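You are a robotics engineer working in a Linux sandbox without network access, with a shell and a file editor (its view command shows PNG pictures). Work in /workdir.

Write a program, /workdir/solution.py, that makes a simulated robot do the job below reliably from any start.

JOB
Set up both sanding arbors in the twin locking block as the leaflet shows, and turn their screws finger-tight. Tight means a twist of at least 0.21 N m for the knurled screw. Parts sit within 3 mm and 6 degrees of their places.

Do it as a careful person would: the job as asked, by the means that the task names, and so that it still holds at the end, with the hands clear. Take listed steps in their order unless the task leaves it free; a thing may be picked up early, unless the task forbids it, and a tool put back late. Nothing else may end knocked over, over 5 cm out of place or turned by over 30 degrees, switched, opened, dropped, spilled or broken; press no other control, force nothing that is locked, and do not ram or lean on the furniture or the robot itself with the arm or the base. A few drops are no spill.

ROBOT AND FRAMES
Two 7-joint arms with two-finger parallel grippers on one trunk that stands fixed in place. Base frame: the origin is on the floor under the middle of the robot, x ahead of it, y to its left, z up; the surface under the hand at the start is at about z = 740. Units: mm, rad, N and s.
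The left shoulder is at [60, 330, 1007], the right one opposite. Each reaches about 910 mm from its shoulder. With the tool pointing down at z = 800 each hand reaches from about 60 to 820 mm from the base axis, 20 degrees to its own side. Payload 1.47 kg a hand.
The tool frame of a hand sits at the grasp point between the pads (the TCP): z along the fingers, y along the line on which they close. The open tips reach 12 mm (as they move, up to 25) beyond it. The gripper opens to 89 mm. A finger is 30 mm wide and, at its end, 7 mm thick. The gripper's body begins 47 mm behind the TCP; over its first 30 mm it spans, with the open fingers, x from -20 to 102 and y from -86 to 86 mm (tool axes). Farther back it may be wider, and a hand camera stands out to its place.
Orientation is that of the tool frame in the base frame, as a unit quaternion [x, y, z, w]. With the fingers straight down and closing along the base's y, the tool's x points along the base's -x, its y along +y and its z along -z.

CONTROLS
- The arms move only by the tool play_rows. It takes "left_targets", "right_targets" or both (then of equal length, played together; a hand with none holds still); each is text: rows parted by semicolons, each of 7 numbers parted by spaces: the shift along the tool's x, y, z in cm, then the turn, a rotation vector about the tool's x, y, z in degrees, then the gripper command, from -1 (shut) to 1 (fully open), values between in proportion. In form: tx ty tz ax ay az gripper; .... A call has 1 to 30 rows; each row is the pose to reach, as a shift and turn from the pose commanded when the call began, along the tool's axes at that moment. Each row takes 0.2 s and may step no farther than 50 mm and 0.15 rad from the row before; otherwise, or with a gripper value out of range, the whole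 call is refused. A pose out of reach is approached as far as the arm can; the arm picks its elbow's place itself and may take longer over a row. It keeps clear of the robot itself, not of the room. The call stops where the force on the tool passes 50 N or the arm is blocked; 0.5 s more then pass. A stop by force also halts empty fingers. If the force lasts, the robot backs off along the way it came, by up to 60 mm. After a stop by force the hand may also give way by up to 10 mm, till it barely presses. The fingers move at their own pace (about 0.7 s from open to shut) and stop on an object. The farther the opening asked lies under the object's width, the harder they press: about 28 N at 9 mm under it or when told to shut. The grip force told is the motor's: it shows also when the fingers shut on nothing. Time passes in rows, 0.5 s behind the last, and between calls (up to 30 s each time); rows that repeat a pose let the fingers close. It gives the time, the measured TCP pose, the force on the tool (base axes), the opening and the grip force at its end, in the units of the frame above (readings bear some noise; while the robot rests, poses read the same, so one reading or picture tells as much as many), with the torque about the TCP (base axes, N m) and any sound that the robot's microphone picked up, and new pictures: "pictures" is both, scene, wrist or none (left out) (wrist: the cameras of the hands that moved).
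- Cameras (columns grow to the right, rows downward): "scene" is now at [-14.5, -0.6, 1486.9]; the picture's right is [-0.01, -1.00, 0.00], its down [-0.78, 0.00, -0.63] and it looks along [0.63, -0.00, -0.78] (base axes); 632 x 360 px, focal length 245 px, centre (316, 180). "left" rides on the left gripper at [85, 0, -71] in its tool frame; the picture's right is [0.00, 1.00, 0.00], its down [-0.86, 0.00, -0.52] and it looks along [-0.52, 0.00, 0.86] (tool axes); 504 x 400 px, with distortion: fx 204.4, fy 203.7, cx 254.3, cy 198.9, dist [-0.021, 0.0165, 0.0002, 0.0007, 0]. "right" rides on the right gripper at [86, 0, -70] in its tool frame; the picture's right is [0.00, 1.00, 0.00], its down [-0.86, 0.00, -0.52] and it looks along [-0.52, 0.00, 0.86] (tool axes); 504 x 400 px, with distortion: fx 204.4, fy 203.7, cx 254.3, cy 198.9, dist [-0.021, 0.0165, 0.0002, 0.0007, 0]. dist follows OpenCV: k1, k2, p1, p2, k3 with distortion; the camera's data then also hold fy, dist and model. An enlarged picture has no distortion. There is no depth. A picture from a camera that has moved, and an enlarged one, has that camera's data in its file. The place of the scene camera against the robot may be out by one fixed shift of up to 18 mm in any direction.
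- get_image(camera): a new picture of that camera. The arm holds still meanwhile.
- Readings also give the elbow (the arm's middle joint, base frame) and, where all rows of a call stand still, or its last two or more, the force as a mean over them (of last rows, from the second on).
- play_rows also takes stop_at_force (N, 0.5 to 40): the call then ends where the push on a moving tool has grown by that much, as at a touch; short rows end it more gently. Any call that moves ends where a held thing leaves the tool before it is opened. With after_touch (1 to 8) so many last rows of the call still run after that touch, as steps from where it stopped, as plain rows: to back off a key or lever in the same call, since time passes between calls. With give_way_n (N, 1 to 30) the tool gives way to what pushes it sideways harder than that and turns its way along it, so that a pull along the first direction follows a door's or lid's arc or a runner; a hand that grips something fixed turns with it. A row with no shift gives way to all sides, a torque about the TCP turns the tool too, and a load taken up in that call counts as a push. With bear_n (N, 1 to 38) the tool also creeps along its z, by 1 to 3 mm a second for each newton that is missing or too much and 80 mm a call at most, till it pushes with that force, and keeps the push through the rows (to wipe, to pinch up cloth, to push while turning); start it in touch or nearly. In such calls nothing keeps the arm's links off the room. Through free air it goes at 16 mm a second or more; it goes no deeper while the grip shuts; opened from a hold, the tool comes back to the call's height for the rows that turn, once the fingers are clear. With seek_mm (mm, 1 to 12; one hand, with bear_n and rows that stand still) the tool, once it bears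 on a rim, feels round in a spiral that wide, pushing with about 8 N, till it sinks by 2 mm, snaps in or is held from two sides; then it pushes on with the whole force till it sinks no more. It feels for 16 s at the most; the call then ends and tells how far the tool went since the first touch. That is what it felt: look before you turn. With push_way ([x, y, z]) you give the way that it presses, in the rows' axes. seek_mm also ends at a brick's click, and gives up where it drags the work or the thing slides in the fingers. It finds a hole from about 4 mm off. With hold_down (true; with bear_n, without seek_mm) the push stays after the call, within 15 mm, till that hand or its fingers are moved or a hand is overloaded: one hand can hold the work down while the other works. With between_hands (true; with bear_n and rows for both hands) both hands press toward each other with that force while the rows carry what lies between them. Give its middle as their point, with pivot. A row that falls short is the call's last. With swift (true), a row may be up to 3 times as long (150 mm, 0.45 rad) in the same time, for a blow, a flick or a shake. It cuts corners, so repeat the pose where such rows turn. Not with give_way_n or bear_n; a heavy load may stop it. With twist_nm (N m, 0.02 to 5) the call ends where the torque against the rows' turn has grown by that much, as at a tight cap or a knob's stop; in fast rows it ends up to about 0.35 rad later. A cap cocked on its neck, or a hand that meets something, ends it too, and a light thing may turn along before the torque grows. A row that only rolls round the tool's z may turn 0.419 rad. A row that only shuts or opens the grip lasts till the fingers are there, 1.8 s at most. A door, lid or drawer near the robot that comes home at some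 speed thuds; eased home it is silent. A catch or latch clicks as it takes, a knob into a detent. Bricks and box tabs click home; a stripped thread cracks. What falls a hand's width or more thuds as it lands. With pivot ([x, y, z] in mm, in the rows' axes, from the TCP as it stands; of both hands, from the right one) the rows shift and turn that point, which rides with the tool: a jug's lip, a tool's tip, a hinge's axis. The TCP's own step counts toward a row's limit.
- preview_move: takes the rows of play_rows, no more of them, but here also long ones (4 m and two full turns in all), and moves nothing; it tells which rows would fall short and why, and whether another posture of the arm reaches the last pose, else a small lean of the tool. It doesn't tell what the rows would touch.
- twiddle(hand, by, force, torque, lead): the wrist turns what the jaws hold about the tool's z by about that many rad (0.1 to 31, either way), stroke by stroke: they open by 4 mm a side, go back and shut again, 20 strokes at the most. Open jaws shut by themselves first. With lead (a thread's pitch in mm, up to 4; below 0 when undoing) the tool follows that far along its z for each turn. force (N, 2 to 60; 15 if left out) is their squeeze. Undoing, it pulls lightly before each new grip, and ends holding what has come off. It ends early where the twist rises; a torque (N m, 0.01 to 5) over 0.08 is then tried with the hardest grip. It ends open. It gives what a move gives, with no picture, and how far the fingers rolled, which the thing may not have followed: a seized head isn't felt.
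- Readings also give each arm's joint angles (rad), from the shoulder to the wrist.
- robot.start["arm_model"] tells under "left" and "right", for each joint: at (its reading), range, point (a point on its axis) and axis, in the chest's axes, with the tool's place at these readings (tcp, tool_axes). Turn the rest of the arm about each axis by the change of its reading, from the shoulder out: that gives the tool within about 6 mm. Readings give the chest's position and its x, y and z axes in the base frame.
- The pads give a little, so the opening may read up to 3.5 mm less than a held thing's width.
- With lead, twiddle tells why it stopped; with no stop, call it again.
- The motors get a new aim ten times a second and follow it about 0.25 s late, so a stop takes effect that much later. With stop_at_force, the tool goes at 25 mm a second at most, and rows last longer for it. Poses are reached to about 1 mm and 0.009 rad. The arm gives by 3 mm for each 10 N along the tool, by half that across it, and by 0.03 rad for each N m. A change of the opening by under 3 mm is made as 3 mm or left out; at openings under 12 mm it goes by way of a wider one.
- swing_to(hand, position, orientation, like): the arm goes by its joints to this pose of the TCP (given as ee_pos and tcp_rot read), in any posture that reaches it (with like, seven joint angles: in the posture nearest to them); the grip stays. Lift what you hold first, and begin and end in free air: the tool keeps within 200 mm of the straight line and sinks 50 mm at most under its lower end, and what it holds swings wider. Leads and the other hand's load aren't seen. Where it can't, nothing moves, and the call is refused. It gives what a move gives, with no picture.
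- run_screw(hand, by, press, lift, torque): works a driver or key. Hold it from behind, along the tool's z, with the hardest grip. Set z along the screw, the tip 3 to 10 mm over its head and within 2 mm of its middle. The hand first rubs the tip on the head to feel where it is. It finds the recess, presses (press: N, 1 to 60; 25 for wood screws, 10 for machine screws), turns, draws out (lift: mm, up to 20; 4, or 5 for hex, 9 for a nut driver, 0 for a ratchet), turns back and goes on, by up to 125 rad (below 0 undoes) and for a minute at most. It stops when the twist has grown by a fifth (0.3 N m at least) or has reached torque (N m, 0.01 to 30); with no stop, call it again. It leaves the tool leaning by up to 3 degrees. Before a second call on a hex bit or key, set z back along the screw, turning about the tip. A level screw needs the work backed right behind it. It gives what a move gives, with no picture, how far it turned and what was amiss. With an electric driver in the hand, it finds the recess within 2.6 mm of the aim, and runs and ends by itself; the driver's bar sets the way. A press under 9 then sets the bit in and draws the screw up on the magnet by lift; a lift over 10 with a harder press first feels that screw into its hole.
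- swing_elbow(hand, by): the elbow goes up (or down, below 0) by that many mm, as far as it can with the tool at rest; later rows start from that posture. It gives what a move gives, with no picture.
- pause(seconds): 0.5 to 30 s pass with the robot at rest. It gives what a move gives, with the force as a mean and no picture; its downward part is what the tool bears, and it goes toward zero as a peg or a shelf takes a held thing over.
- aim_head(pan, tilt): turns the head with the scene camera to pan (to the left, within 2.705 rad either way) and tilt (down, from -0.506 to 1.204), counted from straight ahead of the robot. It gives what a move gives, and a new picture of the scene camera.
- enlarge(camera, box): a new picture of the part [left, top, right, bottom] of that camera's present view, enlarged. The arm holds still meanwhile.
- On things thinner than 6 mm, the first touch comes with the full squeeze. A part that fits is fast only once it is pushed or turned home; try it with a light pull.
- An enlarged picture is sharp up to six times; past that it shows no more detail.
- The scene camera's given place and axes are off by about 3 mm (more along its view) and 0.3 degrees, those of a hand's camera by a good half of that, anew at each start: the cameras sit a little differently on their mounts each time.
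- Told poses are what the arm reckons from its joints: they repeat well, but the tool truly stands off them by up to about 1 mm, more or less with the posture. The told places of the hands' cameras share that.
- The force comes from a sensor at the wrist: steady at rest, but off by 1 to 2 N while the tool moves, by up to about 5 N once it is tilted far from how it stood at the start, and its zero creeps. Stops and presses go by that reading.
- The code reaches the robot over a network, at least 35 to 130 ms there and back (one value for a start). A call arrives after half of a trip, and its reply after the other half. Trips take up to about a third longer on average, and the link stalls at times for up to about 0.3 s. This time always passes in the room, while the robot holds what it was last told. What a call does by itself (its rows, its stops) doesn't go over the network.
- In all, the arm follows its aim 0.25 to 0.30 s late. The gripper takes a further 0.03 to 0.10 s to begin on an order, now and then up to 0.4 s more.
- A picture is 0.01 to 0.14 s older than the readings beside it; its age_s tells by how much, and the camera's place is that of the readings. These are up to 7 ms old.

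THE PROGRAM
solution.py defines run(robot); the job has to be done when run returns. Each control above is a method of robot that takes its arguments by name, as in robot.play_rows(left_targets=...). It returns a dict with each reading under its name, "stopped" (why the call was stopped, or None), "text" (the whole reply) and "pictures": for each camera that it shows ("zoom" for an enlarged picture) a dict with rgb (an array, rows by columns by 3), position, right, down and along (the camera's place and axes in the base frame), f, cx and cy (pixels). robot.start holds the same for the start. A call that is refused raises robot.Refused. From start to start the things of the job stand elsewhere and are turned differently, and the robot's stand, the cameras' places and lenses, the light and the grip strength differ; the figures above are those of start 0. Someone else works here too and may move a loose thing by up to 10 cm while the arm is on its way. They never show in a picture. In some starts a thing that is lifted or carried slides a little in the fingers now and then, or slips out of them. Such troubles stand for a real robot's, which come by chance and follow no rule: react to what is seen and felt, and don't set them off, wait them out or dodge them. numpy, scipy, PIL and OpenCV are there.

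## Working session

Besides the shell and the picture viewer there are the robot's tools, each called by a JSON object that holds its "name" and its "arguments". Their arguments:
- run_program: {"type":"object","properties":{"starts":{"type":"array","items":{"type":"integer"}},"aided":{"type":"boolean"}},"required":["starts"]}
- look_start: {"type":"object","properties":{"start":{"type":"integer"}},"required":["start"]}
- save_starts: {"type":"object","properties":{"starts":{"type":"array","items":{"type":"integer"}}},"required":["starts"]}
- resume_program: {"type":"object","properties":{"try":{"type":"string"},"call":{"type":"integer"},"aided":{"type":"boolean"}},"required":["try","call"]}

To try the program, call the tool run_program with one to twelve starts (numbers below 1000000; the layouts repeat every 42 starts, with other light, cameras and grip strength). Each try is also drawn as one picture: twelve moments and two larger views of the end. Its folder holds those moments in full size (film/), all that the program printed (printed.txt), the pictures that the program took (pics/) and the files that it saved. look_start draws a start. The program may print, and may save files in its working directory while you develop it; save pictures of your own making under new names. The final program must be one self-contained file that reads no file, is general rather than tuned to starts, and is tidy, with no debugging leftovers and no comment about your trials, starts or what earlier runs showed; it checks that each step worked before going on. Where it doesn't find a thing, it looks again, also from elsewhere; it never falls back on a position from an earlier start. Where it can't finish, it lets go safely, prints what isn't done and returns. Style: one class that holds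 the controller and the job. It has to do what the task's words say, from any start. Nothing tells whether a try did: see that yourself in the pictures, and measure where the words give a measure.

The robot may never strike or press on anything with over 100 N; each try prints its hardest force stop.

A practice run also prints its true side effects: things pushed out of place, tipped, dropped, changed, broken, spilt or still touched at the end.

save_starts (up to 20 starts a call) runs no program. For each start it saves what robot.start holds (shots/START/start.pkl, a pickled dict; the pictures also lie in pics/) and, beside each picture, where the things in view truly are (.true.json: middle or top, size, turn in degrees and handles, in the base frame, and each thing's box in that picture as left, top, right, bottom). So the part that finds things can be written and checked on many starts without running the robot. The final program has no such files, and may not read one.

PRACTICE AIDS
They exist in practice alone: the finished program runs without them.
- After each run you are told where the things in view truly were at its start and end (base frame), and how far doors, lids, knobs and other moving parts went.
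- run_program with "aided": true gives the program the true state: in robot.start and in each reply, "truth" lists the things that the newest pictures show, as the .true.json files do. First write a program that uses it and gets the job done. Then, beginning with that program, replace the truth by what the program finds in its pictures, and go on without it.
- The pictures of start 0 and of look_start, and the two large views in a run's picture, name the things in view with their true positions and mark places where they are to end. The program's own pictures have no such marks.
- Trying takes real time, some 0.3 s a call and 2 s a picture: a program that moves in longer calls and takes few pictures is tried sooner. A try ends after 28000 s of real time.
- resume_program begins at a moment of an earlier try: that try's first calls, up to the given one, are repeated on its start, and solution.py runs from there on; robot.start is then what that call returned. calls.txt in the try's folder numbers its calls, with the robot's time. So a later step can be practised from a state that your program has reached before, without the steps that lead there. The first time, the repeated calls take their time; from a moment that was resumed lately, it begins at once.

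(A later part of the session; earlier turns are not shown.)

```bash
cd /workdir; sed -n 480,940p dev/main.py
```

```text
        return top, frame[:, 2], float(share)

    def locate(self, view, centre, reach, rims, z_doubt=0.0, tilt_doubt=0.0, least=0.3):
        """The best fit of these rims near centre as (middle of the top, axis, share), or None."""
        centre = np.asarray(centre, float)
        sight = (centre - view["eye"]) / (centre - view["eye"])[2]
        levels = np.arange(-int(z_doubt), int(z_doubt) + 1) * 2.0
        matches = [match for level in levels
                   for match in self.match_rims(view, centre + level * sight, reach, rims, 0.12)[:2]]
        matches.sort(key=lambda match: -match[0])
        fits = [self.fit_rims(view, place, rims, z_doubt, tilt_doubt) for _, place in matches[:3]]
        best = max(fits, key=lambda fit: fit[2], default=None)
        self.log("locate", centre, "->", best, [round(m[0], 2) for m in matches[:3]])  #DBG
        return best if best and best[2] >= least else None

    def tints(self, view, colours):
        """Colours as logarithms: brightness against the table's, red over green and blue over green against steel's."""
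        red, green, blue = np.moveaxis(np.log((colours + 5) / (self.table_colour[view["hand"]] + 5)), -1, 0)
        return np.stack([(red + green + blue) / 3, red - green + 0.19, blue - green - 0.2], -1)

    def band_tints(self, view, centre, band):
        """The mean tints on the spokes of a circular band; NaN where a spoke is out of view."""
        colours, inside = self.sample(view, self.rings_of_points(centre, np.linspace(*band, 5), 24), "rgb")
        return np.where(inside.all(1)[:, None], self.tints(view, colours.mean(1)), np.nan)

    @staticmethod
    def has_colour(tints, colour):
        light, red, blue = np.moveaxis(tints, -1, 0)
        if colour == "black":
            return (light < 0) & (np.hypot(red, blue) < 0.16) | (light < -0.4) & (red < 0.22) & (blue > -0.22)
        if colour == "steel":
            return (light > 0) & (np.hypot(red, blue) < 0.16)
        hue, tolerance, least = HUES[colour]
        off_hue = (np.degrees(np.arctan2(blue, red)) - hue + 180) % 360 - 180
        return (np.abs(off_hue) < tolerance) & (np.hypot(red, blue) > least) & (light > -0.9)

    def colour_share(self, view, centre, band, colour):
        """The share of a circular band that has this colour."""
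        return float(np.mean(self.has_colour(self.band_tints(view, centre, band), colour)))

    def looks_like(self, view, top, kind):
        return self.colour_share(view, top, PARTS[kind]["band"], PARTS[kind]["colour"])

    # ----------------------------------------------------------- finding things

    def in_block_frame(self, points):
        """Points as (away from the robot, from socket B toward A, z), from the middle of the block."""
        across = (self.sockets["A"] - self.sockets["B"])[:2]
        across = across / np.linalg.norm(across)
        flat = np.asarray(points)[..., :2] - (self.sockets["A"] + self.sockets["B"])[:2] / 2
        return np.stack([flat @ [across[1], -across[0]], flat @ across, np.asarray(points)[..., 2]], -1)

    def block_yaw(self):
        across = self.sockets["A"] - self.sockets["B"]
        return float(np.degrees(np.arctan2(-across[0], across[1])))

    def is_hidden(self, eye, point, margin=0.0):
        """Whether a fixture lies between the camera and the point."""
        sight = point + np.linspace(0.02, 0.9, 90)[:, None] * (eye - point)
        return bool(self.fixture_distance(sight).min() < margin)

    def sees(self, hand, point):
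        place, rot = self.pose(hand)
        return not self.is_hidden(place + rot @ self.mount[hand]["place"], point, 12)

    def find_sockets(self, view, centre, reach):
        matches = self.match_rims(view, [*centre[:2], SOCKET_Z], reach, SOCKET_RIMS, 0.25)
        places = [place for _, place in matches if self.colour_share(view, place + 8 * UP, (29, 36), "yellow") > 0.8
                  and self.colour_share(view, place, (2, 12), "yellow") < 0.5]
        for left in places:
            for right in places:
                if left[1] - right[1] > 90 and abs(np.linalg.norm(left - right) - SOCKET_PITCH) < 6:
                    return {name: self.fit_rims(view, place, SOCKET_RIMS)[0]
                            for name, place in (("A", left), ("B", right))}
        return None

    def find_arbors(self, view, centre, reach):
        found = []
        for score, place in self.match_rims(view, [*centre[:2], ARBOR_STAND_TOP], reach, SPINDLE_RIMS, 0.4)[:12]:
            face, hole = self.band_tints(view, place, (6.3, 8.2)), self.band_tints(view, place, (0.5, 3))
            collar = self.band_tints(view, place - SPINDLE_LENGTH * UP, (13, 17))
            if np.mean(self.has_colour(face, "steel")) > 0.7 and np.mean(face[:, 0] - hole[:, 0]) > 0.3:
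                if np.mean(np.hypot(*collar.T[1:]) < 0.15) > 0.65 and self.match_rims(view, place, 2.5, COLLAR_RIMS, 0.25):
                    found.append(dict(kind="arbor", top=place, score=score))
        return found

    def lies_open(self, view, place):
        """Whether this is a place on the bench, beside the block, that neither a fixture nor an open finger hides."""
        away, across, _ = self.in_block_frame(place)
        beside, along, _ = view["rot"].T @ (self.at_height(view, place, view["tcp"][2] - 12) - view["tcp"])
        return (-222 < away < 260 and abs(across) < 480 and (abs(away) > 52 or abs(across) > 139)
                and (beside > 22 or abs(along) < 35) and not self.is_hidden(view["eye"], place, -2))

    def find_parts(self, view, centre, reach):
        found = []
        for kind in RIMMED:
            part = PARTS[kind]
            z = SCREW_STAND_TOP if kind == "screw" else TABLE + part["height"]
            radius = part["width"] / 2
            for score, place in self.match_rims(view, [*centre[:2], z], reach, part["rims"], 0.33)[:40]:
                if self.looks_like(view, place, kind) < 0.8 or not self.lies_open(view, place):
                    continue
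                if self.colour_share(view, place, (radius + 3, radius + 5), part["colour"]) > 0.65:
                    continue
                if kind == "screw" and self.colour_share(view, place, (1, 5), "black") < 0.6:
                    continue
                found.append(dict(kind=kind, top=place, score=score))
        kept = []
        for thing in sorted(found, key=lambda t: -t["score"] - 0.15 * (PARTS[t["kind"]]["width"] > 45)):
            if not any(self.covers(view, other, thing["top"]) for other in kept):
                kept.append(thing)
        return kept

    def find_fallen_screws(self, view, centre, reach, others):
        """Screws, however they lie, by their dark outlines on wood; away from the other things."""
        grid = self.level_grid(reach, 1.5) + [*centre[:2], TABLE + 20]
        dark = self.dark_field(view, grid)
        blobs = cv2.GaussianBlur(dark, (0, 0), 5) - cv2.GaussianBlur(dark, (0, 0), 15)
        found = []
        for place in grid[(blobs == maximum_filter(blobs, 21)) & (blobs > 0.3)]:
            if any(self.covers(view, other, place) for other in others + found) or not self.lies_open(view, place):
                continue
            surroundings = self.band_tints(view, place, (24, 30))
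            if np.isfinite(surroundings).all() and self.has_colour(surroundings, "wood").mean() > 0.4:
                found.append(self.fit_screw([view], place, 0.8))
        self.log("screws", [(t["kind"], t["top"].round().tolist(), round(t["score"], 2)) for t in found])  #DBG
        return [screw for screw in found if screw["score"] > 0.2]

    def outline_gains(self, view, head, axis, shape, cell):
        """For shifts of a screw by up to 10 mm: the dark area that it explains, less the area that it gets wrong.
        Also returns the area of its outline."""
        half, frame = int(40 / cell), Rotation.align_vectors([axis], [UP])[0].as_matrix()
        inner = np.zeros((2 * half + 1, 2 * half + 1), np.float32)
        for radius, *ends in shape:
            rims = np.concatenate([self.rings_of_points(head + end * axis, [radius], 24, frame) for end in ends])
            flat = (self.at_height(view, rims, head[2]) - head)[..., 1::-1] / cell + half
            cv2.fillConvexPoly(inner, cv2.convexHull(np.round(16 * flat).astype(np.int32)), 1, shift=4)
        margin = cv2.dilate(inner, np.ones((2 * int(2.5 / cell) + 1,) * 2, np.uint8)) - inner
        dark = self.dark_field(view, head + self.level_grid(half * cell + 10, cell))
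        gains = cv2.GaussianBlur(cv2.matchTemplate(dark, 2 * inner - margin, cv2.TM_CCORR), (0, 0), 1.0) - inner.sum()
        perspective = ((view["eye"][2] - TABLE) / (view["eye"] - head)[2]) ** 2
        return gains * perspective, inner.sum() * perspective

    def fit_screw(self, views, near, cell):
        """The pose in which a screw near this point, as the first view shows it, fits all views best."""
        rests = [("screw", SCREW_STAND_TOP - SCREW_LENGTH, 0, SCREW_SHAPE[:2])]
        rests += [(kind, base, heading, SCREW_SHAPE) for kind in SCREW_RESTS for base in (TABLE, TABLE + SCREW_STAND_HEIGHT)
                  for heading in np.arange(0, 360, 15 * cell if kind == "lying screw" else 360)]
        fits = []
        for kind, base, heading, shape in rests:
            tilt, height = SCREW_RESTS[kind]
            axis = self.turn("z", heading) @ self.turn("y", tilt) @ UP
            head = self.at_height(views[0], near, base + height)
            gains, area = (sum(terms) for terms in zip(*(self.outline_gains(view, head, axis, shape, cell) for view in views)))
            head[:2] += (np.unravel_index(np.argmax(gains), gains.shape) - (np.array(gains.shape) - 1) / 2) * cell
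            top, axis = (head - 31 * axis, UP) if kind == "upturned screw" else (head + 6 * axis, axis)
            fits.append((gains.max(), dict(kind=kind, top=top, head=head, axis=axis, score=float(gains.max() / area))))
        self.fits = fits  #DBG
        return max(fits, key=lambda fit: fit[0])[1]

    @staticmethod
    def covers(view, thing, point):
        """Whether the line of sight to the point runs through the thing."""
        arbor = thing["kind"] == "arbor"
        width, height = (44, 100) if arbor else (PARTS[thing["kind"]][key] for key in ("width", "height"))
        sight = (point - view["eye"]) / (point - view["eye"])[2]
        passing = point + (thing["top"][2] - np.linspace(0, height, 6) - point[2])[:, None] * sight
        return bool(np.linalg.norm(passing[:, :2] - thing["top"][:2], axis=1).min() < width / 2)

    def take_stock(self, view, centre, reach):
        """Replaces what is known about this patch of the table by what the picture shows."""
        arbors = self.find_arbors(view, centre, reach) if len(self.to_do_of("arbor")) else []
        arbors = [arbor for arbor in arbors if self.fixture_distance(arbor["top"][None])[0] > 15]
        parts = [part for part in self.find_parts(view, centre, reach)
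                 if not any(self.covers(view, arbor, part["top"]) for arbor in arbors)]
        if self.to_do[0][1] == "screw":
            parts += self.find_fallen_screws(view, centre, reach, parts)
        found = arbors + parts

        def is_outdated(thing):
            if any(np.linalg.norm(thing["top"] - new["top"]) < 22 for new in found):
                return True
            return ((np.abs(thing["top"] - centre)[:2] < np.asarray(reach) - 5).all()
                    and self.sample(view, self.rings_of_points(thing["top"], [30.0], 8))[1].all()
                    and not self.is_hidden(view["eye"], thing["top"], 15))

        self.things = [thing for thing in self.things if not is_outdated(thing)] + found
        for kind, pitch in (("arbor", 90), ("screw", 60)):
            tops = [thing["top"] for thing in self.things if thing["kind"] == kind]
            if len(tops) == 2 and abs(np.linalg.norm(tops[0] - tops[1]) - pitch) < 8:
                self.stands[kind] = tops
        self.log("stock", [(t["kind"], t["top"][:2].round().tolist(), round(t["score"], 2)) for t in found])  #DBG

    def to_do_of(self, kind):
        return [step for step in self.to_do if step[1] == kind]

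    def overview(self, hand, x, y):
        """A picture from high above (x, y), and the patch of table that it shows."""
        self.rise(hand, TRAVEL_Z)
        self.opening[hand] = 89.0
        place = self.drawn_in(hand, [x - 25, y, TABLE + 360])
        self.travel(hand, place)
        view = self.picture(hand, [*place[:2], TABLE], 500)
        if hand not in self.table_colour:
            patch = self.rings_of_points([x - 40, y, TABLE], np.linspace(10, 110, 40), 120)
            colours, inside = self.sample(view, patch, "rgb")
            logs = np.log(colours[inside] + 5)
            brown = (np.abs(logs[:, 0] - logs[:, 1] - 0.26) < 0.16) & (np.abs(logs[:, 2] - logs[:, 1] + 0.24) < 0.16)
            self.table_colour[hand] = np.median(colours[inside][brown if brown.mean() > 0.15 else slice(None)], 0)
        return view, np.array([x + 20, y, TABLE]), np.array([250.0, 300.0])

    def survey(self, x=545.0, y=200.0):
        self.overviews += [self.overview(hand, x, SIDE[hand] * y) for hand in SIDE]
        for overview in self.overviews:
            self.sockets = self.sockets or self.find_sockets(*overview) or {}
        while self.sockets and self.overviews:
            self.take_stock(*self.overviews.pop(0))

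    def known(self, kind):
        """The things of this kind on the table, however they lie."""
        return [thing for thing in self.things if thing["kind"].endswith(kind)]

    def search(self, found):
        """Looks over the table from one place after another until found() holds."""
        for x, y in ((545, 200), (480, 60), (620, 300), (620, 100), (470, 330)):
            if found():
                return True
            self.survey(x, y)
        return bool(found())

    # -------------------------------------------------------------- keeping clear

    @staticmethod
    def box_distance(points, middle, half, top):
        """Signed distance from points to an upright box that stands on the table."""
        beyond = np.concatenate([np.abs(points[:, :2] - middle) - half, points[:, 2:] - top], 1)
        return np.linalg.norm(np.maximum(beyond, 0), axis=1) + np.minimum(beyond.max(1), 0)

    @staticmethod
    def post_distance(points, middle, radius, top):
        beyond = np.stack([np.linalg.norm(points[:, :2] - middle[:2], axis=1) - radius, points[:, 2] - top], 1)
        return np.linalg.norm(np.maximum(beyond, 0), axis=1) + np.minimum(beyond.max(1), 0)

    def stand_distance(self, points, kind, half, height):
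        """Distance to the stand in which the two things of this kind were seen."""
        if kind not in self.stands:
            return np.full(len(points), np.inf)
        first, second = self.stands[kind]
        frame = self.turn("z", np.degrees(np.arctan2(*(second - first)[1::-1])))
        return self.box_distance((points - (first + second) / 2 * [1, 1, 0]) @ frame, [0, 0], half, TABLE + height)

    def fixture_distance(self, points):
        """Distance to the block, the arbors in it, their stand, and the leaflet with its shelf."""
        local = self.in_block_frame(points)
        slope = (local[:, 2] - (TABLE + 80) - (local[:, 0] - 92) * 1.373) / 1.7
        distances = [self.box_distance(local, [0, 0], [45, 132], TABLE + 10),
                     self.box_distance(local, [190, 0], [102, 218], TABLE + 80),
                     np.maximum(self.box_distance(local, [189, 0], [97, 210], TABLE + 345), slope),
                     self.stand_distance(points, "arbor", [85, 40], 80)]
        for name, across in (("A", SOCKET_PITCH / 2), ("B", -SOCKET_PITCH / 2)):
            distances.append(self.box_distance(local, [0, across], [40, 40], TABLE + 98))
            if (name, "arbor") not in self.to_do:
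                distances.append(self.post_distance(local, [0, across], 28, ARBOR_SEATED_TOP + 24))
        return np.min(distances, 0)

    def clearance(self, points, ignoring):
        distances = [self.fixture_distance(points)]
        for thing in self.things:
            if thing is not ignoring:
                radius = 20 if thing["kind"] == "arbor" else PARTS[thing["kind"]]["width"] / 2
                distances.append(self.post_distance(points, thing["top"], radius, thing["top"][2]))
        if ignoring is None or ignoring["kind"] != "screw":
            distances.append(self.stand_distance(points, "screw", [55, 20], SCREW_STAND_HEIGHT))
        return float(np.min(distances))

    @cache
    def hand_points(self, opening):
        """Points on the undersides of the fingers, linkage, body and camera, in the tool frame."""
        inner, knuckle = opening / 2, 60 + 0.3 * opening
        slabs = ((-15, 15, inner, inner + 7, self.tip_length(opening)), (-15, 15, inner, inner + 15, 6),
                 (-12, 12, inner, inner + 22, -8), (-12, 12, inner, inner + 36, -28), (-7, 7, 40, knuckle, -42),
                 (-24, 24, 0, 54, -46), (-38, 38, 0, 54, -85), (-60, -35, 0, 24, -85), (68, 112, 0, 17, -50),
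                 (37, 70, 0, 7, -85), (-48, 48, 0, 62, -135), (-60, 60, 55, 62, -250))
        points = [(x, sign * y, z) for x0, x1, y0, y1, z in slabs for sign in (1, -1)
                  for x in np.linspace(x0, x1, int((x1 - x0) / 8) + 2)
                  for y in np.linspace(y0, y1, int((y1 - y0) / 8) + 2)]
        return np.array(points)

    def grip_place(self, kind, top, rot):
        """The TCP for taking a part with the finger tips just short of its underside.
        A leaning hand takes it nearer the tips' lower corner."""
        part = PARTS[kind]
        short = 3.0 if part["height"] > 15 else 1.3
        tip = self.tip_length(part["width"])
        contact = rot @ [-np.clip(25 * rot[2, 0], -5, 5), 0.0, tip - 6]
        lowest = -tip * rot[2, 2] + 15 * abs(rot[2, 0])
        return np.array([*(top - contact)[:2], top[2] - part["height"] + lowest + short])

    def grasp_merit(self, hand, thing, place, yaw, lean, opening):
        """How good a grasp is: by the room round the hand, the reach, the camera's view and earlier failures."""
        rot = self.attitude(yaw, lean)
        room = self.clearance(self.hand_points(opening) @ rot.T + place, thing)
        eye = place + rot @ self.mount[hand]["place"] + 48 * UP
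        failures = sum(1.0 if hand == other and abs(yaw - old) < 25 else 0.4
                       for other, old, top in self.failed_grasps if np.linalg.norm(top - thing["top"]) < 12)
        return (min(room, 12) + 3 * min(room - 4, 0) + min(self.spare_reach(hand, place + 160 * UP, rot) - 8, 0)
                - 30 * self.is_hidden(eye, thing["top"], 8) - 15 * failures)

    def grasp_rolls(self, hand, thing):
        """The rolls of the wrist to choose from; a lying screw is taken across its axis."""
        if thing["kind"] != "lying screw":
            return np.arange(10, 345, 7.5)
        heading = np.degrees(np.arctan2(*thing["axis"][1::-1]))
        rolls = SIDE[hand] * (heading + np.array([0, 180]) - self.wrist_yaw(hand, thing["top"], 0)) % 360
        return rolls[(rolls > 10) & (rolls < 345)]

    def plan_grasp(self, hand, thing, name):
        """The best way for this hand to take a part to this arbor: (merit, yaw, lean, opening)."""
        plans = []
        for lean in LEANS if thing["kind"] == "lying screw" else self.stances(hand, self.arbor_top(name) + 52 * UP):
            cost = 6 + abs(lean) / 4 if lean else 0
            if plans and max(plans)[0] > 12 - cost:
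                break
            for roll in self.grasp_rolls(hand, thing):
                yaw = self.wrist_yaw(hand, thing["top"], roll)
                place = self.grip_place(thing["kind"], thing["top"], self.attitude(yaw, lean))
                for spare in (14, 9):
                    opening = PARTS[thing["kind"]]["width"] + spare
                    merit = self.grasp_merit(hand, thing, place, yaw, lean, opening)
                    plans.append((merit - cost - abs(roll - 20) / 70 - (14 - spare) / 2.5, yaw, lean, opening))
        return max(plans)

    # ------------------------------------------------------------------- arbors

    def flats_yaw(self, view, top):
        """The direction in which the flats of an arbor's flanges face, and how clearly they show."""
        toward = np.degrees(np.arctan2(*(view["eye"] - top)[1::-1]))
        yaws, along = toward + np.arange(-75, 75.1, 1.0), np.linspace(-9.5, 9.5, 20)
        normals = np.stack([np.cos(np.radians(yaws)), np.sin(np.radians(yaws)), 0 * yaws], 1)
        tangents = np.cross(UP, normals)
        pixel = self.pixel_size(view, top - 90 * UP)
        offsets = 21.0 + np.arange(-2.5, 2.5, pixel / 2)
        scores = np.zeros(len(yaws))
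        for depth in (86.0, 89.0, 98.0, 101.0):
            points = (top - depth * UP + normals[:, None, None] * offsets[:, None]
                      + tangents[:, None, None] * along[:, None, None])
            values = self.sample(view, points.reshape(-1, len(offsets), 3))[0].reshape(len(yaws), len(along), -1, 3)
            slope = gaussian_filter1d(values, 2.0, axis=2, order=1)
            ends = [np.linalg.norm(piece.mean(1), axis=2) for piece in np.split(slope, 4, axis=1)]
            scores += (np.minimum(np.linalg.norm(slope.mean(1), axis=2), 1.5 * np.min(ends, 0)) ** 2).sum(1)
        scores = gaussian_filter1d(scores, 1.5)
        best = int(np.argmax(scores))
        rival = scores[np.abs(yaws - yaws[best]) > 15].max()
        return (yaws[best] + 90) % 180 - 90, float(scores[best] / rival)

    def look_at_arbor(self, hand, top, reach):
        """Measures an arbor's top and the turn of its flats from close by."""
        self.opening[hand] = 60.0
        sights = []
        for roll in (15, 50):
            yaw = self.wrist_yaw(hand, top, roll)
            place = self.drawn_in(hand, top + self.turn("z", yaw) @ [-25.0, 0.0, 50.0])
            self.travel(hand, place, yaw, over=place[2])
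            view = self.picture(hand, top - 42 * UP, 115)
            fit = self.locate(view, top, reach, SPINDLE_RIMS, z_doubt=4.0, least=0.5)
            if fit is None:
                raise Missing("the arbor is not where it was")
            sights.append((*self.flats_yaw(view, fit[0]), fit[0]))
            self.log("flats", sights[-1])  #DBG
            if sights[-1][1] > 3:
                break
        flats, _, top = max(sights, key=lambda sight: sight[1])
        return top, flats

    def plan_carry(self, hand, top, goal, twist):
        """The yaw for gripping an arbor, and the lean, with which the hand reaches the goal once turned by twist."""
        plans = []
        for lean in (0.0, 12.0, 18.0, 24.0, 30.0):
            for roll in np.arange(15, 290, 5):
                yaw = self.wrist_yaw(hand, top, roll)
                if 15 <= SIDE[hand] * (yaw + twist - self.wrist_yaw(hand, goal, 0)) <= 290:
                    spare = min(self.spare_reach(hand, np.array([*top[:2], goal[2]]), self.attitude(yaw, lean)),
                                self.spare_reach(hand, goal, self.attitude(yaw + twist, lean)))
                    plans.append((min(spare, 25) - lean / 3 - roll / 100, yaw, lean))
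        return max(plans)[1:]

    def seat_arbor(self, name):
        if not self.search(lambda: self.known("arbor")):
            raise GiveUp("no arbor is to be seen")
        socket = self.sockets[name]
        arbor = min(self.known("arbor"), key=lambda thing: np.linalg.norm(thing["top"] - socket))
        hand = "left" if self.in_block_frame(arbor["top"])[1] > -SOCKET_PITCH else "right"
        if hand not in self.camera_error:
            self.calibrate(hand, arbor["top"])
            self.measure_sockets(hand)
            socket = self.sockets[name]
        self.rise(hand, TRAVEL_Z)
        top, flats = self.look_at_arbor(hand, arbor["top"], 12)
        twist = (self.block_yaw() - flats + 90) % 180 - 90
        yaw, lean = self.plan_carry(hand, top, np.array([*socket[:2], TRAVEL_Z]), twist)
        self.log("carry", yaw, lean, twist)  #DBG
        self.opening[hand] = 50.0
        self.travel(hand, top + 45 * UP, yaw, lean, over=top[2] + 45)
        self.descend(hand, top - 26 * UP)
        self.grasp(hand, 22, yaw, lean)
        self.things = [thing for thing in self.things if thing is not arbor]
        self.rise(hand, TRAVEL_Z, step=15)
        self.travel(hand, np.array([*socket[:2], TRAVEL_Z]), yaw + twist, lean)
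        self.insert_arbor(hand, socket, yaw + twist, lean)
        self.set_fingers(hand, 50.0)
        self.rise(hand, ARBOR_SEATED_TOP + 50)
        top = self.arbor_top(name)
        self.stay(hand)
        fit = self.locate(self.picture(hand, top, 48), top, 6, SPINDLE_RIMS, z_doubt=4.0, least=0.5)
        self.log("arbor seated", fit and fit[0] - top)  #DBG
        if fit is None:
            raise Missing("the arbor does not stand in its socket")
        if fit[0][2] > ARBOR_SEATED_TOP + 4:
            self.things.append(dict(kind="arbor", top=fit[0], score=1.0))
            raise Setback("the arbor has not gone down into its pocket")

    def insert_arbor(self, hand, socket, yaw, lean):
        """Lowers the held arbor into the socket, and turns it to and fro until its flats drop into the pocket."""
        self.stay(hand)
        offset = 26 * UP
        view = self.picture(hand, self.place_of(hand) + offset, 50)
        fit = self.locate(view, view["tcp"] + offset, 8, SPINDLE_RIMS, z_doubt=6.0, tilt_doubt=2.0)
        if fit:
            offset = fit[0] - view["tcp"]
        self.log("arbor in hand", offset, fit and fit[1])  #DBG
        self.move(hand, [*(socket - offset)[:2], TRAVEL_Z - 6], yaw, lean)
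        seated = ARBOR_SEATED_TOP - offset[2]
        left = self.lower(hand, seated - 4, 12) - 4
        self.log("arbor left", left)  #DBG
        for twist in (0, 6, -6, 14, -14, 25, -25):
            if left < 2.0:
                break
            self.glide(hand, self.aim[hand][0] + 2 * UP, yaw + twist, lean, twist_nm=0.4)
            self.press(hand, 9, give_way_n=3)
            left = self.place_of(hand)[2] - seated
            self.log("arbor twist", twist, left)  #DBG
        if left > 25:
            raise Setback("the arbor does not go into its socket")

    # ---------------------------------------------------------------- measuring

    def calibrate(self, hand, top):
        """Finds how the hand's camera truly sits by looking at one spindle from several sides."""
        self.rise(hand, TRAVEL_Z)
        self.opening[hand] = 60.0
        sights = []
        for roll, height in ((20, 90), (20, 38), (75, 38), (130, 38), (130, 90)):
            self.travel(hand, self.drawn_in(hand, top + height * UP), self.wrist_yaw(hand, top, roll), over=top[2] + 36)
            self.stay(hand)
            view = self.picture(hand, top, 45)
            fit = self.locate(view, top, 9, SPINDLE_RIMS, z_doubt=2.5, least=0.5)
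            if fit:
                sights.append((view, fit[0] - view["eye"]))

        def residuals(values):
            misses = []
```

```bash
cd /workdir; sed -n 940,1381p dev/main.py
```

```text
            misses = []
            for view, ray in sights:
                ray = Rotation.from_rotvec(view["rot"] @ values[3:6]).apply(ray)
                miss = top + values[6:] - view["eye"] - view["rot"] @ values[:3] - ray
                range_miss = miss @ ray / (ray @ ray) * ray
                misses.extend((miss - range_miss) / 0.15 + range_miss / 1.0)
            return np.r_[misses, values[:3] / 2.0, values[3:6] / 0.004, values[8] / 0.5]

        result = least_squares(residuals, np.zeros(9), loss="soft_l1", x_scale=[1] * 3 + [0.01] * 3 + [1] * 3)
        self.log("calib", hand, result.x[:3], np.degrees(result.x[3:6]), top + result.x[6:], result.fun.round(1))  #DBG
        if len(sights) < 4 or np.abs(result.fun).max() > 10:
            raise Missing("the arbor is not where it was")
        self.camera_error[hand] = result.x[:6]

    def measure_sockets(self, hand):
        for name, socket in list(self.sockets.items()):
            self.travel(hand, self.drawn_in(hand, socket + 130 * UP))
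            fit = self.locate(self.picture(hand, socket, 70), socket, 8, SOCKET_RIMS)
            if fit:
                self.sockets[name] = fit[0]

    def stack_top_height(self, name):
        return ARBOR_SEATED_TOP - SPINDLE_LENGTH + sum(PARTS[kind]["height"] for kind in self.stacks[name])

    def arbor_top(self, name):
        return np.array([*self.sockets[name][:2], ARBOR_SEATED_TOP])

    def arbor_stance(self, hand, name, lean=None):
        """The yaw and lean with which the hand works on this arbor; the least lean unless one is given."""
        top = self.arbor_top(name)
        lean = next(iter(self.stances(hand, top + 52 * UP))) if lean is None else lean
        return self.wrist_yaw(hand, top, 180 if lean > 0 else 20), lean

    def look_down_on(self, hand, name):
        self.rise(hand, ARBOR_SEATED_TOP + 52)
        self.opening[hand] = 66.0
        self.travel(hand, self.arbor_top(name) + 52 * UP, *self.arbor_stance(hand, name))
        self.stay(hand)

    def measure_spindle(self, hand, name):
        """Notes where this hand sees the spindle's top, or the hole of the washer on it."""
        capped = "washer" in self.stacks[name]
        top = self.arbor_top(name)
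        self.look_down_on(hand, name)
        lift = (self.stack_top_height(name) - top[2]) * UP if capped else np.zeros(3)
        view = self.picture(hand, top + lift, 48)
        fit = self.locate(view, top + lift, 6, PARTS["washer"]["rims"] if capped else SPINDLE_RIMS, least=0.45)
        if fit is None:
            raise Setback(f"the top of arbor {name} is not to be seen")
        self.spindles[hand][name] = fit[0] - lift
        self.log("spindle", hand, name, fit[0])  #DBG

    # -------------------------------------------------------------- loose parts

    def choose(self, name, kind):
        """The hand, and the part of this kind, with which the grasp is easiest."""
        if not self.search(lambda: self.known(kind)):
            raise GiveUp(f"no {kind} is to be seen")
        choices = []
        for hand in SIDE:
            for thing in self.known(kind):
                own_side = SIDE[hand] * self.in_block_frame(thing["top"])[1]
                merit = self.plan_grasp(hand, thing, name)[0] + min(own_side / 30, 1) + min(own_side + 90, 0) / 5
                merit += 40 * min(thing["score"] - 0.6, 0)
                choices.append((merit, hand, thing))
        return max(choices, key=lambda choice: choice[0])[1:]

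    def approach(self, hand, thing, name):
        """Brings the open hand over a part as it is best taken; returns the yaw and lean."""
        _, yaw, lean, self.opening[hand] = self.plan_grasp(hand, thing, name)
        self.log("plan", thing["kind"], hand, self.plan_grasp(hand, thing, name))  #DBG
        rot = self.attitude(yaw, lean)
        grip = self.grip_place(thing["kind"], thing["top"], rot)
        self.failed_grasps.append((hand, yaw, thing["top"]))
        self.move(hand, self.ceiling(hand, grip, rot, TRAVEL_Z - 20), yaw, lean)
        self.move(hand, grip + 100 * UP, yaw, lean)
        self.descend(hand, grip + 48 * UP, step=8)
        return yaw, lean

    def is_fallen_screw(self, thing):
        in_stand = any(np.linalg.norm(thing["top"] - top) < 5 for top in self.stands.get("screw", ()))
        return thing["kind"].endswith("screw") and not in_stand

    def study_screw(self, hand, thing, overview):
        """Finds out from two more sides how a screw lies that is not in its stand."""
        middle, views = thing.get("head", thing["top"]), [overview]
        for roll in (100, 200):
            self.travel(hand, self.drawn_in(hand, [*middle[:2], TRAVEL_Z - 20]), self.wrist_yaw(hand, middle, roll))
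            self.stay(hand)
            if self.sees(hand, middle):
                views.append(self.picture(hand, middle, 90))
        thing.update(self.fit_screw(views, middle, 0.6))
        self.log("STUDY", len(views), thing)  #DBG
        return views

    def measure_part(self, hand, thing, kind, earlier_views):
        """Updates a part's place, and the way it lies, from a picture taken close by."""
        middle = thing.get("head", thing["top"])
        view = self.picture(hand, middle, PARTS[kind]["width"] + (42 if earlier_views else 25))
        if earlier_views:
            thing.update(self.fit_screw([view, *earlier_views], middle, 0.4))
            self.log("SCREW", thing)  #DBG
            if thing["score"] < 0.3:
                raise Missing("the screw is no longer there")
        if kind == "washer":
            cupped = self.match_rims(view, middle, 9, PARTS["upturned washer"]["rims"], 0.63)
            thing["kind"] = "upturned washer" if cupped else "washer"
        if thing["kind"] in RIMMED:
            fit = self.locate(view, thing["top"], 9, PARTS[thing["kind"]]["rims"], least=0.2)
            if fit is None:
                raise Missing(f"the {kind} is no longer there")
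            thing["top"] = fit[0]

    def take_part(self, hand, kind, last, name):
        """Picks a part up, and notes how it looks in the fingers while it still stands on its place."""
        self.rise(hand, TRAVEL_Z)
        self.opening[hand] = 89.0
        self.travel(hand, self.drawn_in(hand, [*last[:2], TRAVEL_Z]))
        overview = self.picture(hand, last, 290)
        self.take_stock(overview, last, np.array([140.0, 160.0]))
        thing = min(self.known(kind), key=lambda other: np.linalg.norm(other["top"] - last), default=None)
        if thing is None or np.linalg.norm((thing["top"] - last)[:2]) > 25:
            raise Setback(f"the {kind} is no longer there")
        views = self.study_screw(hand, thing, overview) if self.is_fallen_screw(thing) else []
        yaw, lean = self.approach(hand, thing, name)
        self.measure_part(hand, thing, kind, views)
        if thing["kind"] == "lying screw":
            askew = (np.degrees(np.arctan2(*thing["axis"][1::-1])) - yaw + 90) % 180 - 90
            if abs(askew) > 20:
                raise Setback("the screw lies otherwise than it seemed")
            yaw += askew
        part = PARTS[thing["kind"]]
        grip = self.grip_place(thing["kind"], thing["top"], self.attitude(yaw, lean))
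        self.move(hand, grip + 46 * UP, yaw, lean)
        self.descend(hand, grip)
        self.grasp(hand, part.get("grip", part["width"]), yaw, lean, soft="drum" in kind)
        self.failed_grasps.pop()
        self.things = [other for other in self.things if other is not thing]
        self.note_held(hand, thing["kind"], thing["top"], thing.get("axis", UP))
        if thing["kind"] in RIMMED and self.sees(hand, thing["top"]):
            held = self.held[hand]
            seen, tipped = self.view_held(hand, thing["kind"], held["seen"])
            held.update(seen=seen, bias=(seen - held["seen"]) * [1, 0, 1], tipped=tipped)

    def note_held(self, hand, kind, top, axis):
        """Notes where the held part's top is in the tool frame, and the lean with which its axis is upright."""
        place, rot = self.pose(hand)
        self.held[hand].update(kind=kind, seen=rot.T @ (top - place) * [1, 0, 1], bias=np.zeros(3), tipped=0.0,
                               upright=float(np.degrees(np.arctan2(axis @ rot[:, 0], -axis @ rot[:, 2]))))

    def turn_over(self, giver, name, kind):
        """Passes an upturned part to the other hand, which takes it from its true top; returns that hand."""
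        taker, held, part = OTHER[giver], self.held[giver], PARTS[kind]
        lean = self.arbor_stance(taker, name)[1]
        rooms = {hand: MEETING + [0, 110 * SIDE[hand], 0] for hand in SIDE}
        spare_places = [np.array([MEETING[0] - 30, y, TABLE + 25]) for y in range(-120, 121, 40)]
        spare_place = max(spare_places, key=lambda place: self.clearance(place[None], None))
        self.park(taker)
        self.rise(giver, TRAVEL_Z, step=25)
        self.opening[taker] = part["width"] + 14
        try:
            for hand in (giver, taker):
                self.move(hand, rooms[hand], 90 * SIDE[hand])
                self.move(hand, rooms[hand], 90 * SIDE[hand], 90 + (held["lean"] if hand == giver else 0))
            self.move(giver, MEETING)
            place, rot = self.pose(giver)
            frame = self.attitude(90 * SIDE[taker], 90) @ self.turn("z", -90 * SIDE[taker]) @ DOWN.T
            length = SCREW_LENGTH if kind == "screw" else part["height"]
            face = place + rot @ (held["seen"] - held["bias"]) + length * frame[:, 2]
            grip = face + frame @ self.grip_place(kind, np.zeros(3), self.attitude(0, lean))
            self.move(taker, rooms[taker], rot=frame @ self.attitude(0, lean))
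            self.move(taker, grip + 35 * frame[:, 2], step=20)
            self.stay(taker)
            self.glide(taker, grip, step=5, stop_at_force=5)
            self.log("handover miss", self.place_of(taker) - grip)  #DBG
            self.dbg_scene()  #DBG
            if np.linalg.norm(self.place_of(taker) - grip) > 2.5:
                raise Setback("the hands do not meet")
            self.grasp(taker, part["width"], self.wrist_yaw(taker, spare_place), lean)
            self.held[taker]["place"] = spare_place
            self.note_held(taker, kind, face, frame[:, 2])
            self.set_fingers(giver, held["opening"])
        finally:
            self.part_hands(rooms)
        return taker

    def part_hands(self, rooms):
        """Draws the hands apart after they have met, and turns them upright."""
        level = [hand for hand in SIDE if self.aim[hand][1][2, 2] > -0.7]
        for hand in level:
            with suppress(Slipped):
                self.move(hand, rooms[hand], step=20)
        for hand in level:
            with suppress(Slipped):
                self.move(hand, rooms[hand], rot=self.attitude(90 * SIDE[hand], 90))
            with suppress(Slipped):
                self.move(hand, rooms[hand], 90 * SIDE[hand])
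        if not any(self.held.values()):
            raise Slipped("it slipped out of the fingers")

    def view_held(self, hand, kind, expected):
        """The middle of a held part's top in the tool frame, and how far the part has tipped in the fingers."""
        part = PARTS[kind]
        self.stay(hand)
        place, rot = self.pose(hand)
        view = self.picture(hand, place + rot @ expected - part["height"] / 3 * UP, part["width"] + 22)
        fit = self.locate(view, view["tcp"] + view["rot"] @ expected, 6, part["rims"], 2.0, 3.0, least=0.2)
        if fit is None:
            self.log("NOT SEEN IN HAND")  #DBG
            raise Setback(f"the {kind} sits badly in the fingers")
        top = view["rot"].T @ (fit[0] - view["tcp"])
        tipped = float(np.degrees(np.arcsin(np.cross(UP, fit[1]) @ view["rot"][:, 1])))
        self.log("held", kind, "expected", expected, "seen", top, "tilt", tipped, round(fit[2], 2))  #DBG
        return top, tipped

    def fetch(self, name, kind):
        """Picks up a part for this arbor; returns the hand that has it."""
        hand, thing = self.choose(name, kind)
        if hand not in self.camera_error:
            self.calibrate(hand, self.arbor_top("A" if hand == "left" else "B"))
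        if name not in self.spindles[hand] or kind == "screw":
            self.measure_spindle(hand, name)
        self.take_part(hand, kind, thing["top"], name)
        if "upturned" in self.held[hand]["kind"]:
            self.spindles[OTHER[hand]].setdefault(name, self.spindles[hand][name])
            hand = self.turn_over(hand, name, kind)
        return hand

    def line_up(self, hand, name, kind, mouth, length):
        """Brings the held part's lower end just over the mouth; returns the TCP's height over that end."""
        held = self.held[hand]
        steep = abs(held["upright"]) > 36
        yaw, lean = self.arbor_stance(hand, name, held["upright"] if steep else held["lean"])
        over = TRAVEL_Z + 80 if steep else TRAVEL_Z - 15
        self.rise(hand, over, step=25)
        self.travel(hand, self.arbor_top(name) + (64 if kind == "screw" else 52) * UP, yaw, lean, over=over)
        seen, tipped = (held["seen"], 0.0) if steep else self.view_held(hand, kind, held["seen"])
        tipped -= held["tipped"]
        self.log("moved in hand", seen - held["seen"], tipped)  #DBG
        if np.linalg.norm(seen - held["seen"]) < 0.8 and abs(tipped) < 1.5:
            seen, tipped = held["seen"], 0.0
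        end = self.attitude(yaw, lean - tipped) @ (seen - held["bias"]) - length * UP
        self.move(hand, mouth - end + 7 * UP, yaw, lean - tipped, step=20)
        return -end[2]

    def slide_on(self, hand, name, kind):
        """Lowers the held part down the spindle; feels for the way in, and turns the part where it binds."""
        spindle, seat = self.spindles[hand][name], self.stack_top_height(name)
        seated = seat + self.line_up(hand, name, kind, spindle, PARTS[kind]["height"])
        entered = max(1.5, ARBOR_SEATED_TOP - 7 - seat)
        gap = self.lower(hand, seated - 1.5, 7) - 1.5
        self.log("left", gap)  #DBG
        for _ in range(2):
            if gap > entered:
                self.press(hand, 7, seek_mm=3)
                gap = self.place_of(hand)[2] - seated
                self.log("left after seek", gap)  #DBG
        if gap > entered + 1:
            raise Setback(f"the {kind} does not go onto the spindle")
        for twist in (15, 8, 15, 8):
            if gap > 2 and kind != "washer":
                self.swivel(hand, spindle, SIDE[hand] * twist)
                gap = self.lower(hand, seated - 1.5, 8, step=3) - 1.5
                self.log("left after twist", gap)  #DBG

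    def press_home(self, hand, name, kind):
        """Sets the finger tips on the newest part, either side of the spindle, and feels that it is down."""
        spindle = self.spindles[hand][name]
        top = self.stack_top_height(name) + PARTS[kind]["height"]
        yaw, lean = self.arbor_stance(hand, name)
        self.opening[hand] = 27.0
        rot, tip = self.attitude(yaw, lean), self.tip_length(27.0)
        tips = np.array([*(tip * rot[:2, 2]), tip * rot[2, 2] - 15 * abs(rot[2, 0])])
        self.travel(hand, spindle + 26 * UP - tips, yaw, lean)
        self.stay(hand)
        gap = self.lower(hand, top - tips[2] - 5, 5) - 5
        self.log("touch", kind, gap, self.state[hand + "_ft_force"])  #DBG
        for force in (12, 24, 36, 36, 36):
            if gap > 1.8:
                self.press(hand, force)
                gap = self.place_of(hand)[2] + tips[2] - top
                self.log("pressed", force, gap)  #DBG
        self.rise(hand, ARBOR_SEATED_TOP + 52, step=20)
        if gap < -3.5:
            raise Missing(f"the {kind} is not on the spindle")
        if gap > 2.5:
            raise GiveUp(f"the {kind} is stuck on arbor {name}")

    def check_washer(self, hand, name):
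        top = np.array([*self.spindles[hand][name][:2], self.stack_top_height(name) + PARTS["washer"]["height"]])
        self.look_down_on(hand, name)
        view = self.picture(hand, top, 60)
        fit = self.locate(view, top, 12, PARTS["washer"]["rims"], least=0.4)
        self.log("washer", fit and fit[0] - top)  #DBG
        if fit is None or np.linalg.norm(fit[0] - top) > 2.0:
            raise Missing("the washer is not on the spindle")

    def put_on(self, name, kind):
        hand = self.fetch(name, kind)
        with suppress(Slipped):
            self.slide_on(hand, name, kind)
        self.set_fingers(hand, PARTS[kind]["width"] + 12)
        self.rise(hand, ARBOR_SEATED_TOP + 52, step=20)
        if kind == "washer":
            self.check_washer(hand, name)
        else:
            self.press_home(hand, name, kind)
        self.stacks[name].append(kind)

    # ------------------------------------------------------------------- screws

    def start_screw(self, name):
        """Stands a screw in the arbor's threaded hole."""
        hand = self.fetch(name, "screw")
        washer = np.array([*self.spindles[hand][name][:2], self.stack_top_height(name)])
        with suppress(Slipped):
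            touching = washer[2] + self.line_up(hand, name, "screw", washer, SCREW_LENGTH)
            depth = 16 - self.lower(hand, touching - 16, 5, step=3)
            self.log("screw depth", depth)  #DBG
            for _ in range(2):
                if depth < 10:
                    self.press(hand, 6, seek_mm=3)
                    depth = touching - self.place_of(hand)[2]
                    self.log("screw depth after seek", depth)  #DBG
            if depth < 8:
                raise Setback("the screw does not go into its hole")
        self.set_fingers(hand, 42.0)
        self.rise(hand, washer[2] + 70 + 90 * abs(self.aim[hand][1][2, 0]), step=15)

    def screw_yaw(self, hand, name):
        """A yaw from which the wrist can turn a good third of a turn clockwise."""
        return self.wrist_yaw(hand, self.sockets[name], 145 if hand == "left" else 60)

    def find_screw_head(self, hand, name):
        """The middle of the head of the screw in this arbor, or None."""
        top = np.array([*self.sockets[name][:2], self.stack_top_height(name) + self.screw_heights[name]])
        self.rise(hand, top[2] + 45, step=15)
        self.opening[hand] = 44.0
        for yaw in self.screw_yaw(hand, name) + np.array([0.0, -50.0]):
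            self.travel(hand, self.drawn_in(hand, top + 45 * UP), yaw, over=top[2] + 45)
            self.stay(hand)
            view = self.picture(hand, top, 55)
            fit = self.locate(view, top, 4, PARTS["screw"]["rims"], z_doubt=4.0, least=0.2)
            self.log("screw top", fit and fit[0] - top + self.screw_heights[name] * UP, fit and self.looks_like(view, fit[0], "screw"))  #DBG
            if fit and self.looks_like(view, fit[0], "screw") > 0.4:
                self.screw_heights[name] = fit[0][2] - self.stack_top_height(name)
                return fit[0]
        return None

    def firm_up(self, hand, top, yaw):
        """Turns the screw on with the full grip for as far as fingers can; returns the twist it took, in N m."""
        self.grasp(hand, PARTS["screw"]["width"], yaw, 0.0)
        self.held[hand] = None
        twists = []
        while len(twists) < 10 and sum(twist > FIRM_NM for twist in twists) < 2:
            self.swivel(hand, top, -12)
            twists.append(abs(self.state[hand + "_torque"][2]))
            self.log("   firm", twists[-1], self.state[hand + "_grip_width"])  #DBG
        self.swivel(hand, top, 4)
        self.set_fingers(hand, 44.0)
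        self.log("FIRM", twists)  #DBG
        return sorted(twists)[-2]

    def fasten(self, name):
        """Starts a screw unless one is there, runs it down and makes it finger-tight."""
        hand = "left" if name == "A" else "right"
        yaw = self.screw_yaw(hand, name)
        if name not in self.screw_heights or self.find_screw_head(hand, name) is None:
            self.start_screw(name)
            self.screw_heights[name] = SCREW_LENGTH - 12
        snug = False
        for _ in range(10):
            top = self.find_screw_head(hand, name)
            if top is None:
                raise Missing("the screw is not in the arbor")
            grip = self.grip_place("screw", top, DOWN)
            self.move(hand, grip + 25 * UP, yaw)
            self.lower(hand, grip[2], 6)
            if snug and self.firm_up(hand, top, yaw) > TIGHT_NM:
                if self.screw_heights[name] > PARTS["screw"]["height"] + 3.5:
                    raise GiveUp(f"the screw of arbor {name} is tight before its head is down")
                return self.rise(hand, TRAVEL_Z, step=15)
            self.state = self.robot.twiddle(hand=hand, by=31, force=15, torque=0.35, lead=THREAD_PITCH)
            self.aim[hand], self.opening[hand] = self.pose(hand), self.state[hand + "_grip_width"]
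            self.dbg_state(hand, self.state.get("fingers rolled"))  #DBG
            self.log("TWIDDLE", self.state.get("fingers rolled"), self.state.get("strokes"), self.state["stopped"])  #DBG
            snug = bool(self.state["stopped"])
        raise Setback("the screw does not get tight")

    # ------------------------------------------------------------------ the job

    def recover(self, setback):
        """Sets down what is still held, and looks over the table again if things may lie elsewhere now."""
        carrying = [hand for hand in SIDE if self.held[hand]]
        for hand in carrying:
            self.put_back(hand)
        if carrying or isinstance(setback, Missing):
            self.survey()

    def attempt(self, name, kind):
        setback = None
        for _ in range(12):
            try:
                self.recover(setback)
                self.log("=== STEP", name, kind)  #DBG
                for hand in SIDE:
                    if self.is_tangled(hand, 1.5):
                        self.untangle(hand)
                if kind == "arbor":
                    return self.seat_arbor(name)
                return self.fasten(name) if kind == "screw" else self.put_on(name, kind)
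            except (Setback, self.robot.Refused) as trouble:
                setback = trouble
                self.log("SETBACK", repr(setback))  #DBG
                self.dbg_scene()  #DBG
        raise GiveUp(f"the {kind} for arbor {name}: {setback}")

    def stand_clear(self):
        for hand in SIDE:
            with suppress(Setback, self.robot.Refused):
                if self.held[hand]:
                    self.put_back(hand)
                self.park(hand)

    def run(self):
        self.to_do = [("B", "arbor"), ("A", "arbor"), *RECIPE, ("A", "screw"), ("B", "screw")]
        try:
            for hand in SIDE:
                self.untangle(hand)
            if not self.search(lambda: self.sockets):
                raise GiveUp("the locking block is not to be seen")
            while self.to_do:
                self.attempt(*self.to_do[0])
                self.to_do.pop(0)
        except (GiveUp, Setback, self.robot.Refused) as trouble:
            print(f"Stopped: {trouble}. Not done: " + ", ".join(f"{kind} on {name}" for name, kind in self.to_do))
        self.stand_clear()
        self.dbg_scene()  #DBG


def run(robot):
    ArborJob(robot).run()
```

```bash
cd /workdir; cat dev/dbg.py; cat dev/off.py; cat dev/lg.sh dev/pk.sh dev/build.sh; cat /tmp/ed.py; cat dev/probe.py
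```

```text
np.set_printoptions(precision=2, suppress=True, linewidth=250, legacy='1.25')
_L = open('log.txt', 'w')
def _log(self, *a):
    print('[%d]' % self.state.get('clock', 0), *[round(float(x), 2) if isinstance(x, (float, np.floating)) else x for x in a], file=_L); _L.flush()
def _st(self, h, opt):
    r = self.state
    self.log('  .', h[0], r[h + '_ee_pos'], 'yaw %.0f' % self.yaw_of(h), 'F', r[h + '_ft_force'], 'Tz', r[h + '_torque'][2], 'w', r[h + '_grip_width'], r[h + '_gripper_force'], 'j', np.round(r[h + '_joint angles'], 1).tolist(), opt or '', (r['stopped'] or '')[:130], r.get('sound', '') or r.get('heard', ''))
    for k in r:
        if k not in _keys:
            _keys.add(k); self.log('  . newkey', k, str(r[k])[:80].replace('\n', ' '))
    for l in r['text'].split('\n'):
        if any(w in l for w in ('sound', 'heard', 'thud', 'click', 'crack')): self.log('SOUND', l)
_keys = set()
_n = [0]
def _pic(self, h, t):
    _n[0] += 1; self.log('  . pic', _n[0], h)
def _scene(self):
    c = self.robot.get_image(camera='scene')['pictures']['scene']
    v = np.array([560, 0, 800.]) - c['position']; z = v @ c['along']
    u, w = c['cx'] + c['f'] * (v @ c['right']) / z, c['cy'] + c['f'] * (v @ c['down']) / z
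    self.robot.enlarge(camera='scene', box=[int(u - 110), int(w - 62), int(u + 110), int(w + 62)]); _n[0] += 1
ArborJob.log = _log; ArborJob.dbg_state = _st; ArborJob.dbg_pic = _pic; ArborJob.dbg_scene = _scene
import sys,pickle,json,glob,os,time
sys.path.insert(0,'/workdir/dev')
from vis import load,save
from main import *
np.set_printoptions(precision=2,suppress=True,linewidth=220,legacy='1.25')
class R:
    Refused=Exception
def job(start,quiet=False):
    r=R(); r.start=pickle.load(open(f'/workdir/shots/{start%42}/start.pkl','rb'))
    ArborJob.log=(lambda s,*a:None) if quiet else (lambda s,*a:print(*a))
    j=ArborJob(r); j.to_do=[("B","arbor"),("A","arbor")]; return j
def table(j,v):
    c=v['rgb'].reshape(-1,3)[::7]; l=np.log(c+5)
    m=(abs(l[:,0]-l[:,1]-.26)<.1)&(abs(l[:,2]-l[:,1]+.24)<.1); j.table_colour[v['hand']]=np.median(c[m],0)
def zooms(run): return sorted(glob.glob(f'/workdir/runs/{run}/pics/*zoom.png'),key=lambda p:int(os.path.basename(p).split('_')[0]))
import re
def hands(run): return {int(m[1]):m[2] for m in re.finditer(r'\. pic (\d+) (\w+)',open(f'/workdir/runs/{run}/log.txt').read())}
def view(j,run,n):
    h=hands(run)[n]; return j.make_view(h,load(zooms(run)[n-1]))
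def real_table(j,run):
    for n in (1,2):
        v=view(j,run,n); x,y=v['tcp'][0]+25,v['tcp'][1]
        patch = j.rings_of_points([x - 40, y, TABLE], np.linspace(10, 110, 40), 120)
        colours, inside = j.sample(v, patch, "rgb"); logs = np.log(colours[inside] + 5)
        brown = (np.abs(logs[:, 0] - logs[:, 1] - 0.26) < 0.16) & (np.abs(logs[:, 2] - logs[:, 1] + 0.24) < 0.16)
        j.table_colour[v['hand']] = np.median(colours[inside][brown if brown.mean() > 0.15 else slice(None)], 0)
def truth(start):
    out={}
    for f in glob.glob(f'/workdir/shots/{start%42}/pics/*.true.json'):
        d=json.load(open(f)); d=d if isinstance(d,list) else d.get('things',d)
        for t in d:
            c=t.get('centre') or t.get('middle')
            if c: out[(t['name'],round(c[0]/5),round(c[1]/5))]=(t['name'],np.array(c))
    return list(out.values())
#!/bin/bash
# short log of a run
grep -v '^\[[0-9]*\]   \.' /workdir/runs/$1/log.txt | grep '^\[' | grep -v "\] locate\|\] stock\|\] flats\|\] plan\|\] held\|\] spindle\|\] carry${2:+\\|$2}" | cut -c1-${3:-170}
#!/bin/bash
# pk.sh run scale cols n1 n2 ...: montage of the n-th zoom pictures
r=$1; sc=$2; c=$3; shift 3
ls /workdir/runs/$r/pics/*zoom.png | sort -V > /tmp/l.txt
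python3 /tmp/mont.py /tmp/m.png $c $sc $(for n in "$@"; do sed -n "${n}p" /tmp/l.txt; done)
#!/bin/bash
cd /workdir
if [ "$1" = final ]; then grep -v '#DBG$' dev/main.py > solution.py; else cat dev/main.py dev/dbg.py $1 > solution.py; fi
python3 -m py_compile solution.py
import re
s=open('/workdir/dev/main.py').read()
def sub(a,b):
    global s
    assert s.count(a)==1,(s.count(a),a)
    s=s.replace(a,b)
def rep(start,end,new):
    global s
    i=s.index(start); j=s.index(end,i)
    s=s[:i]+new+s[j:]
def done(): open('/workdir/dev/main.py','w').write(s)

class Probe(ArborJob):
    def __init__(self, robot, opening):
        self.robot = robot; self.state = robot.start
        self.aim = {h: self.pose(h) for h in SIDE}
        self.opening = dict(opening); self.held = {h: None for h in SIDE}
        self.roll_zero = {'left': -2.4, 'right': -2.4}
        self.shoulder = {h: np.array([60, 330 * SIDE[h], 1007.]) for h in SIDE}
```

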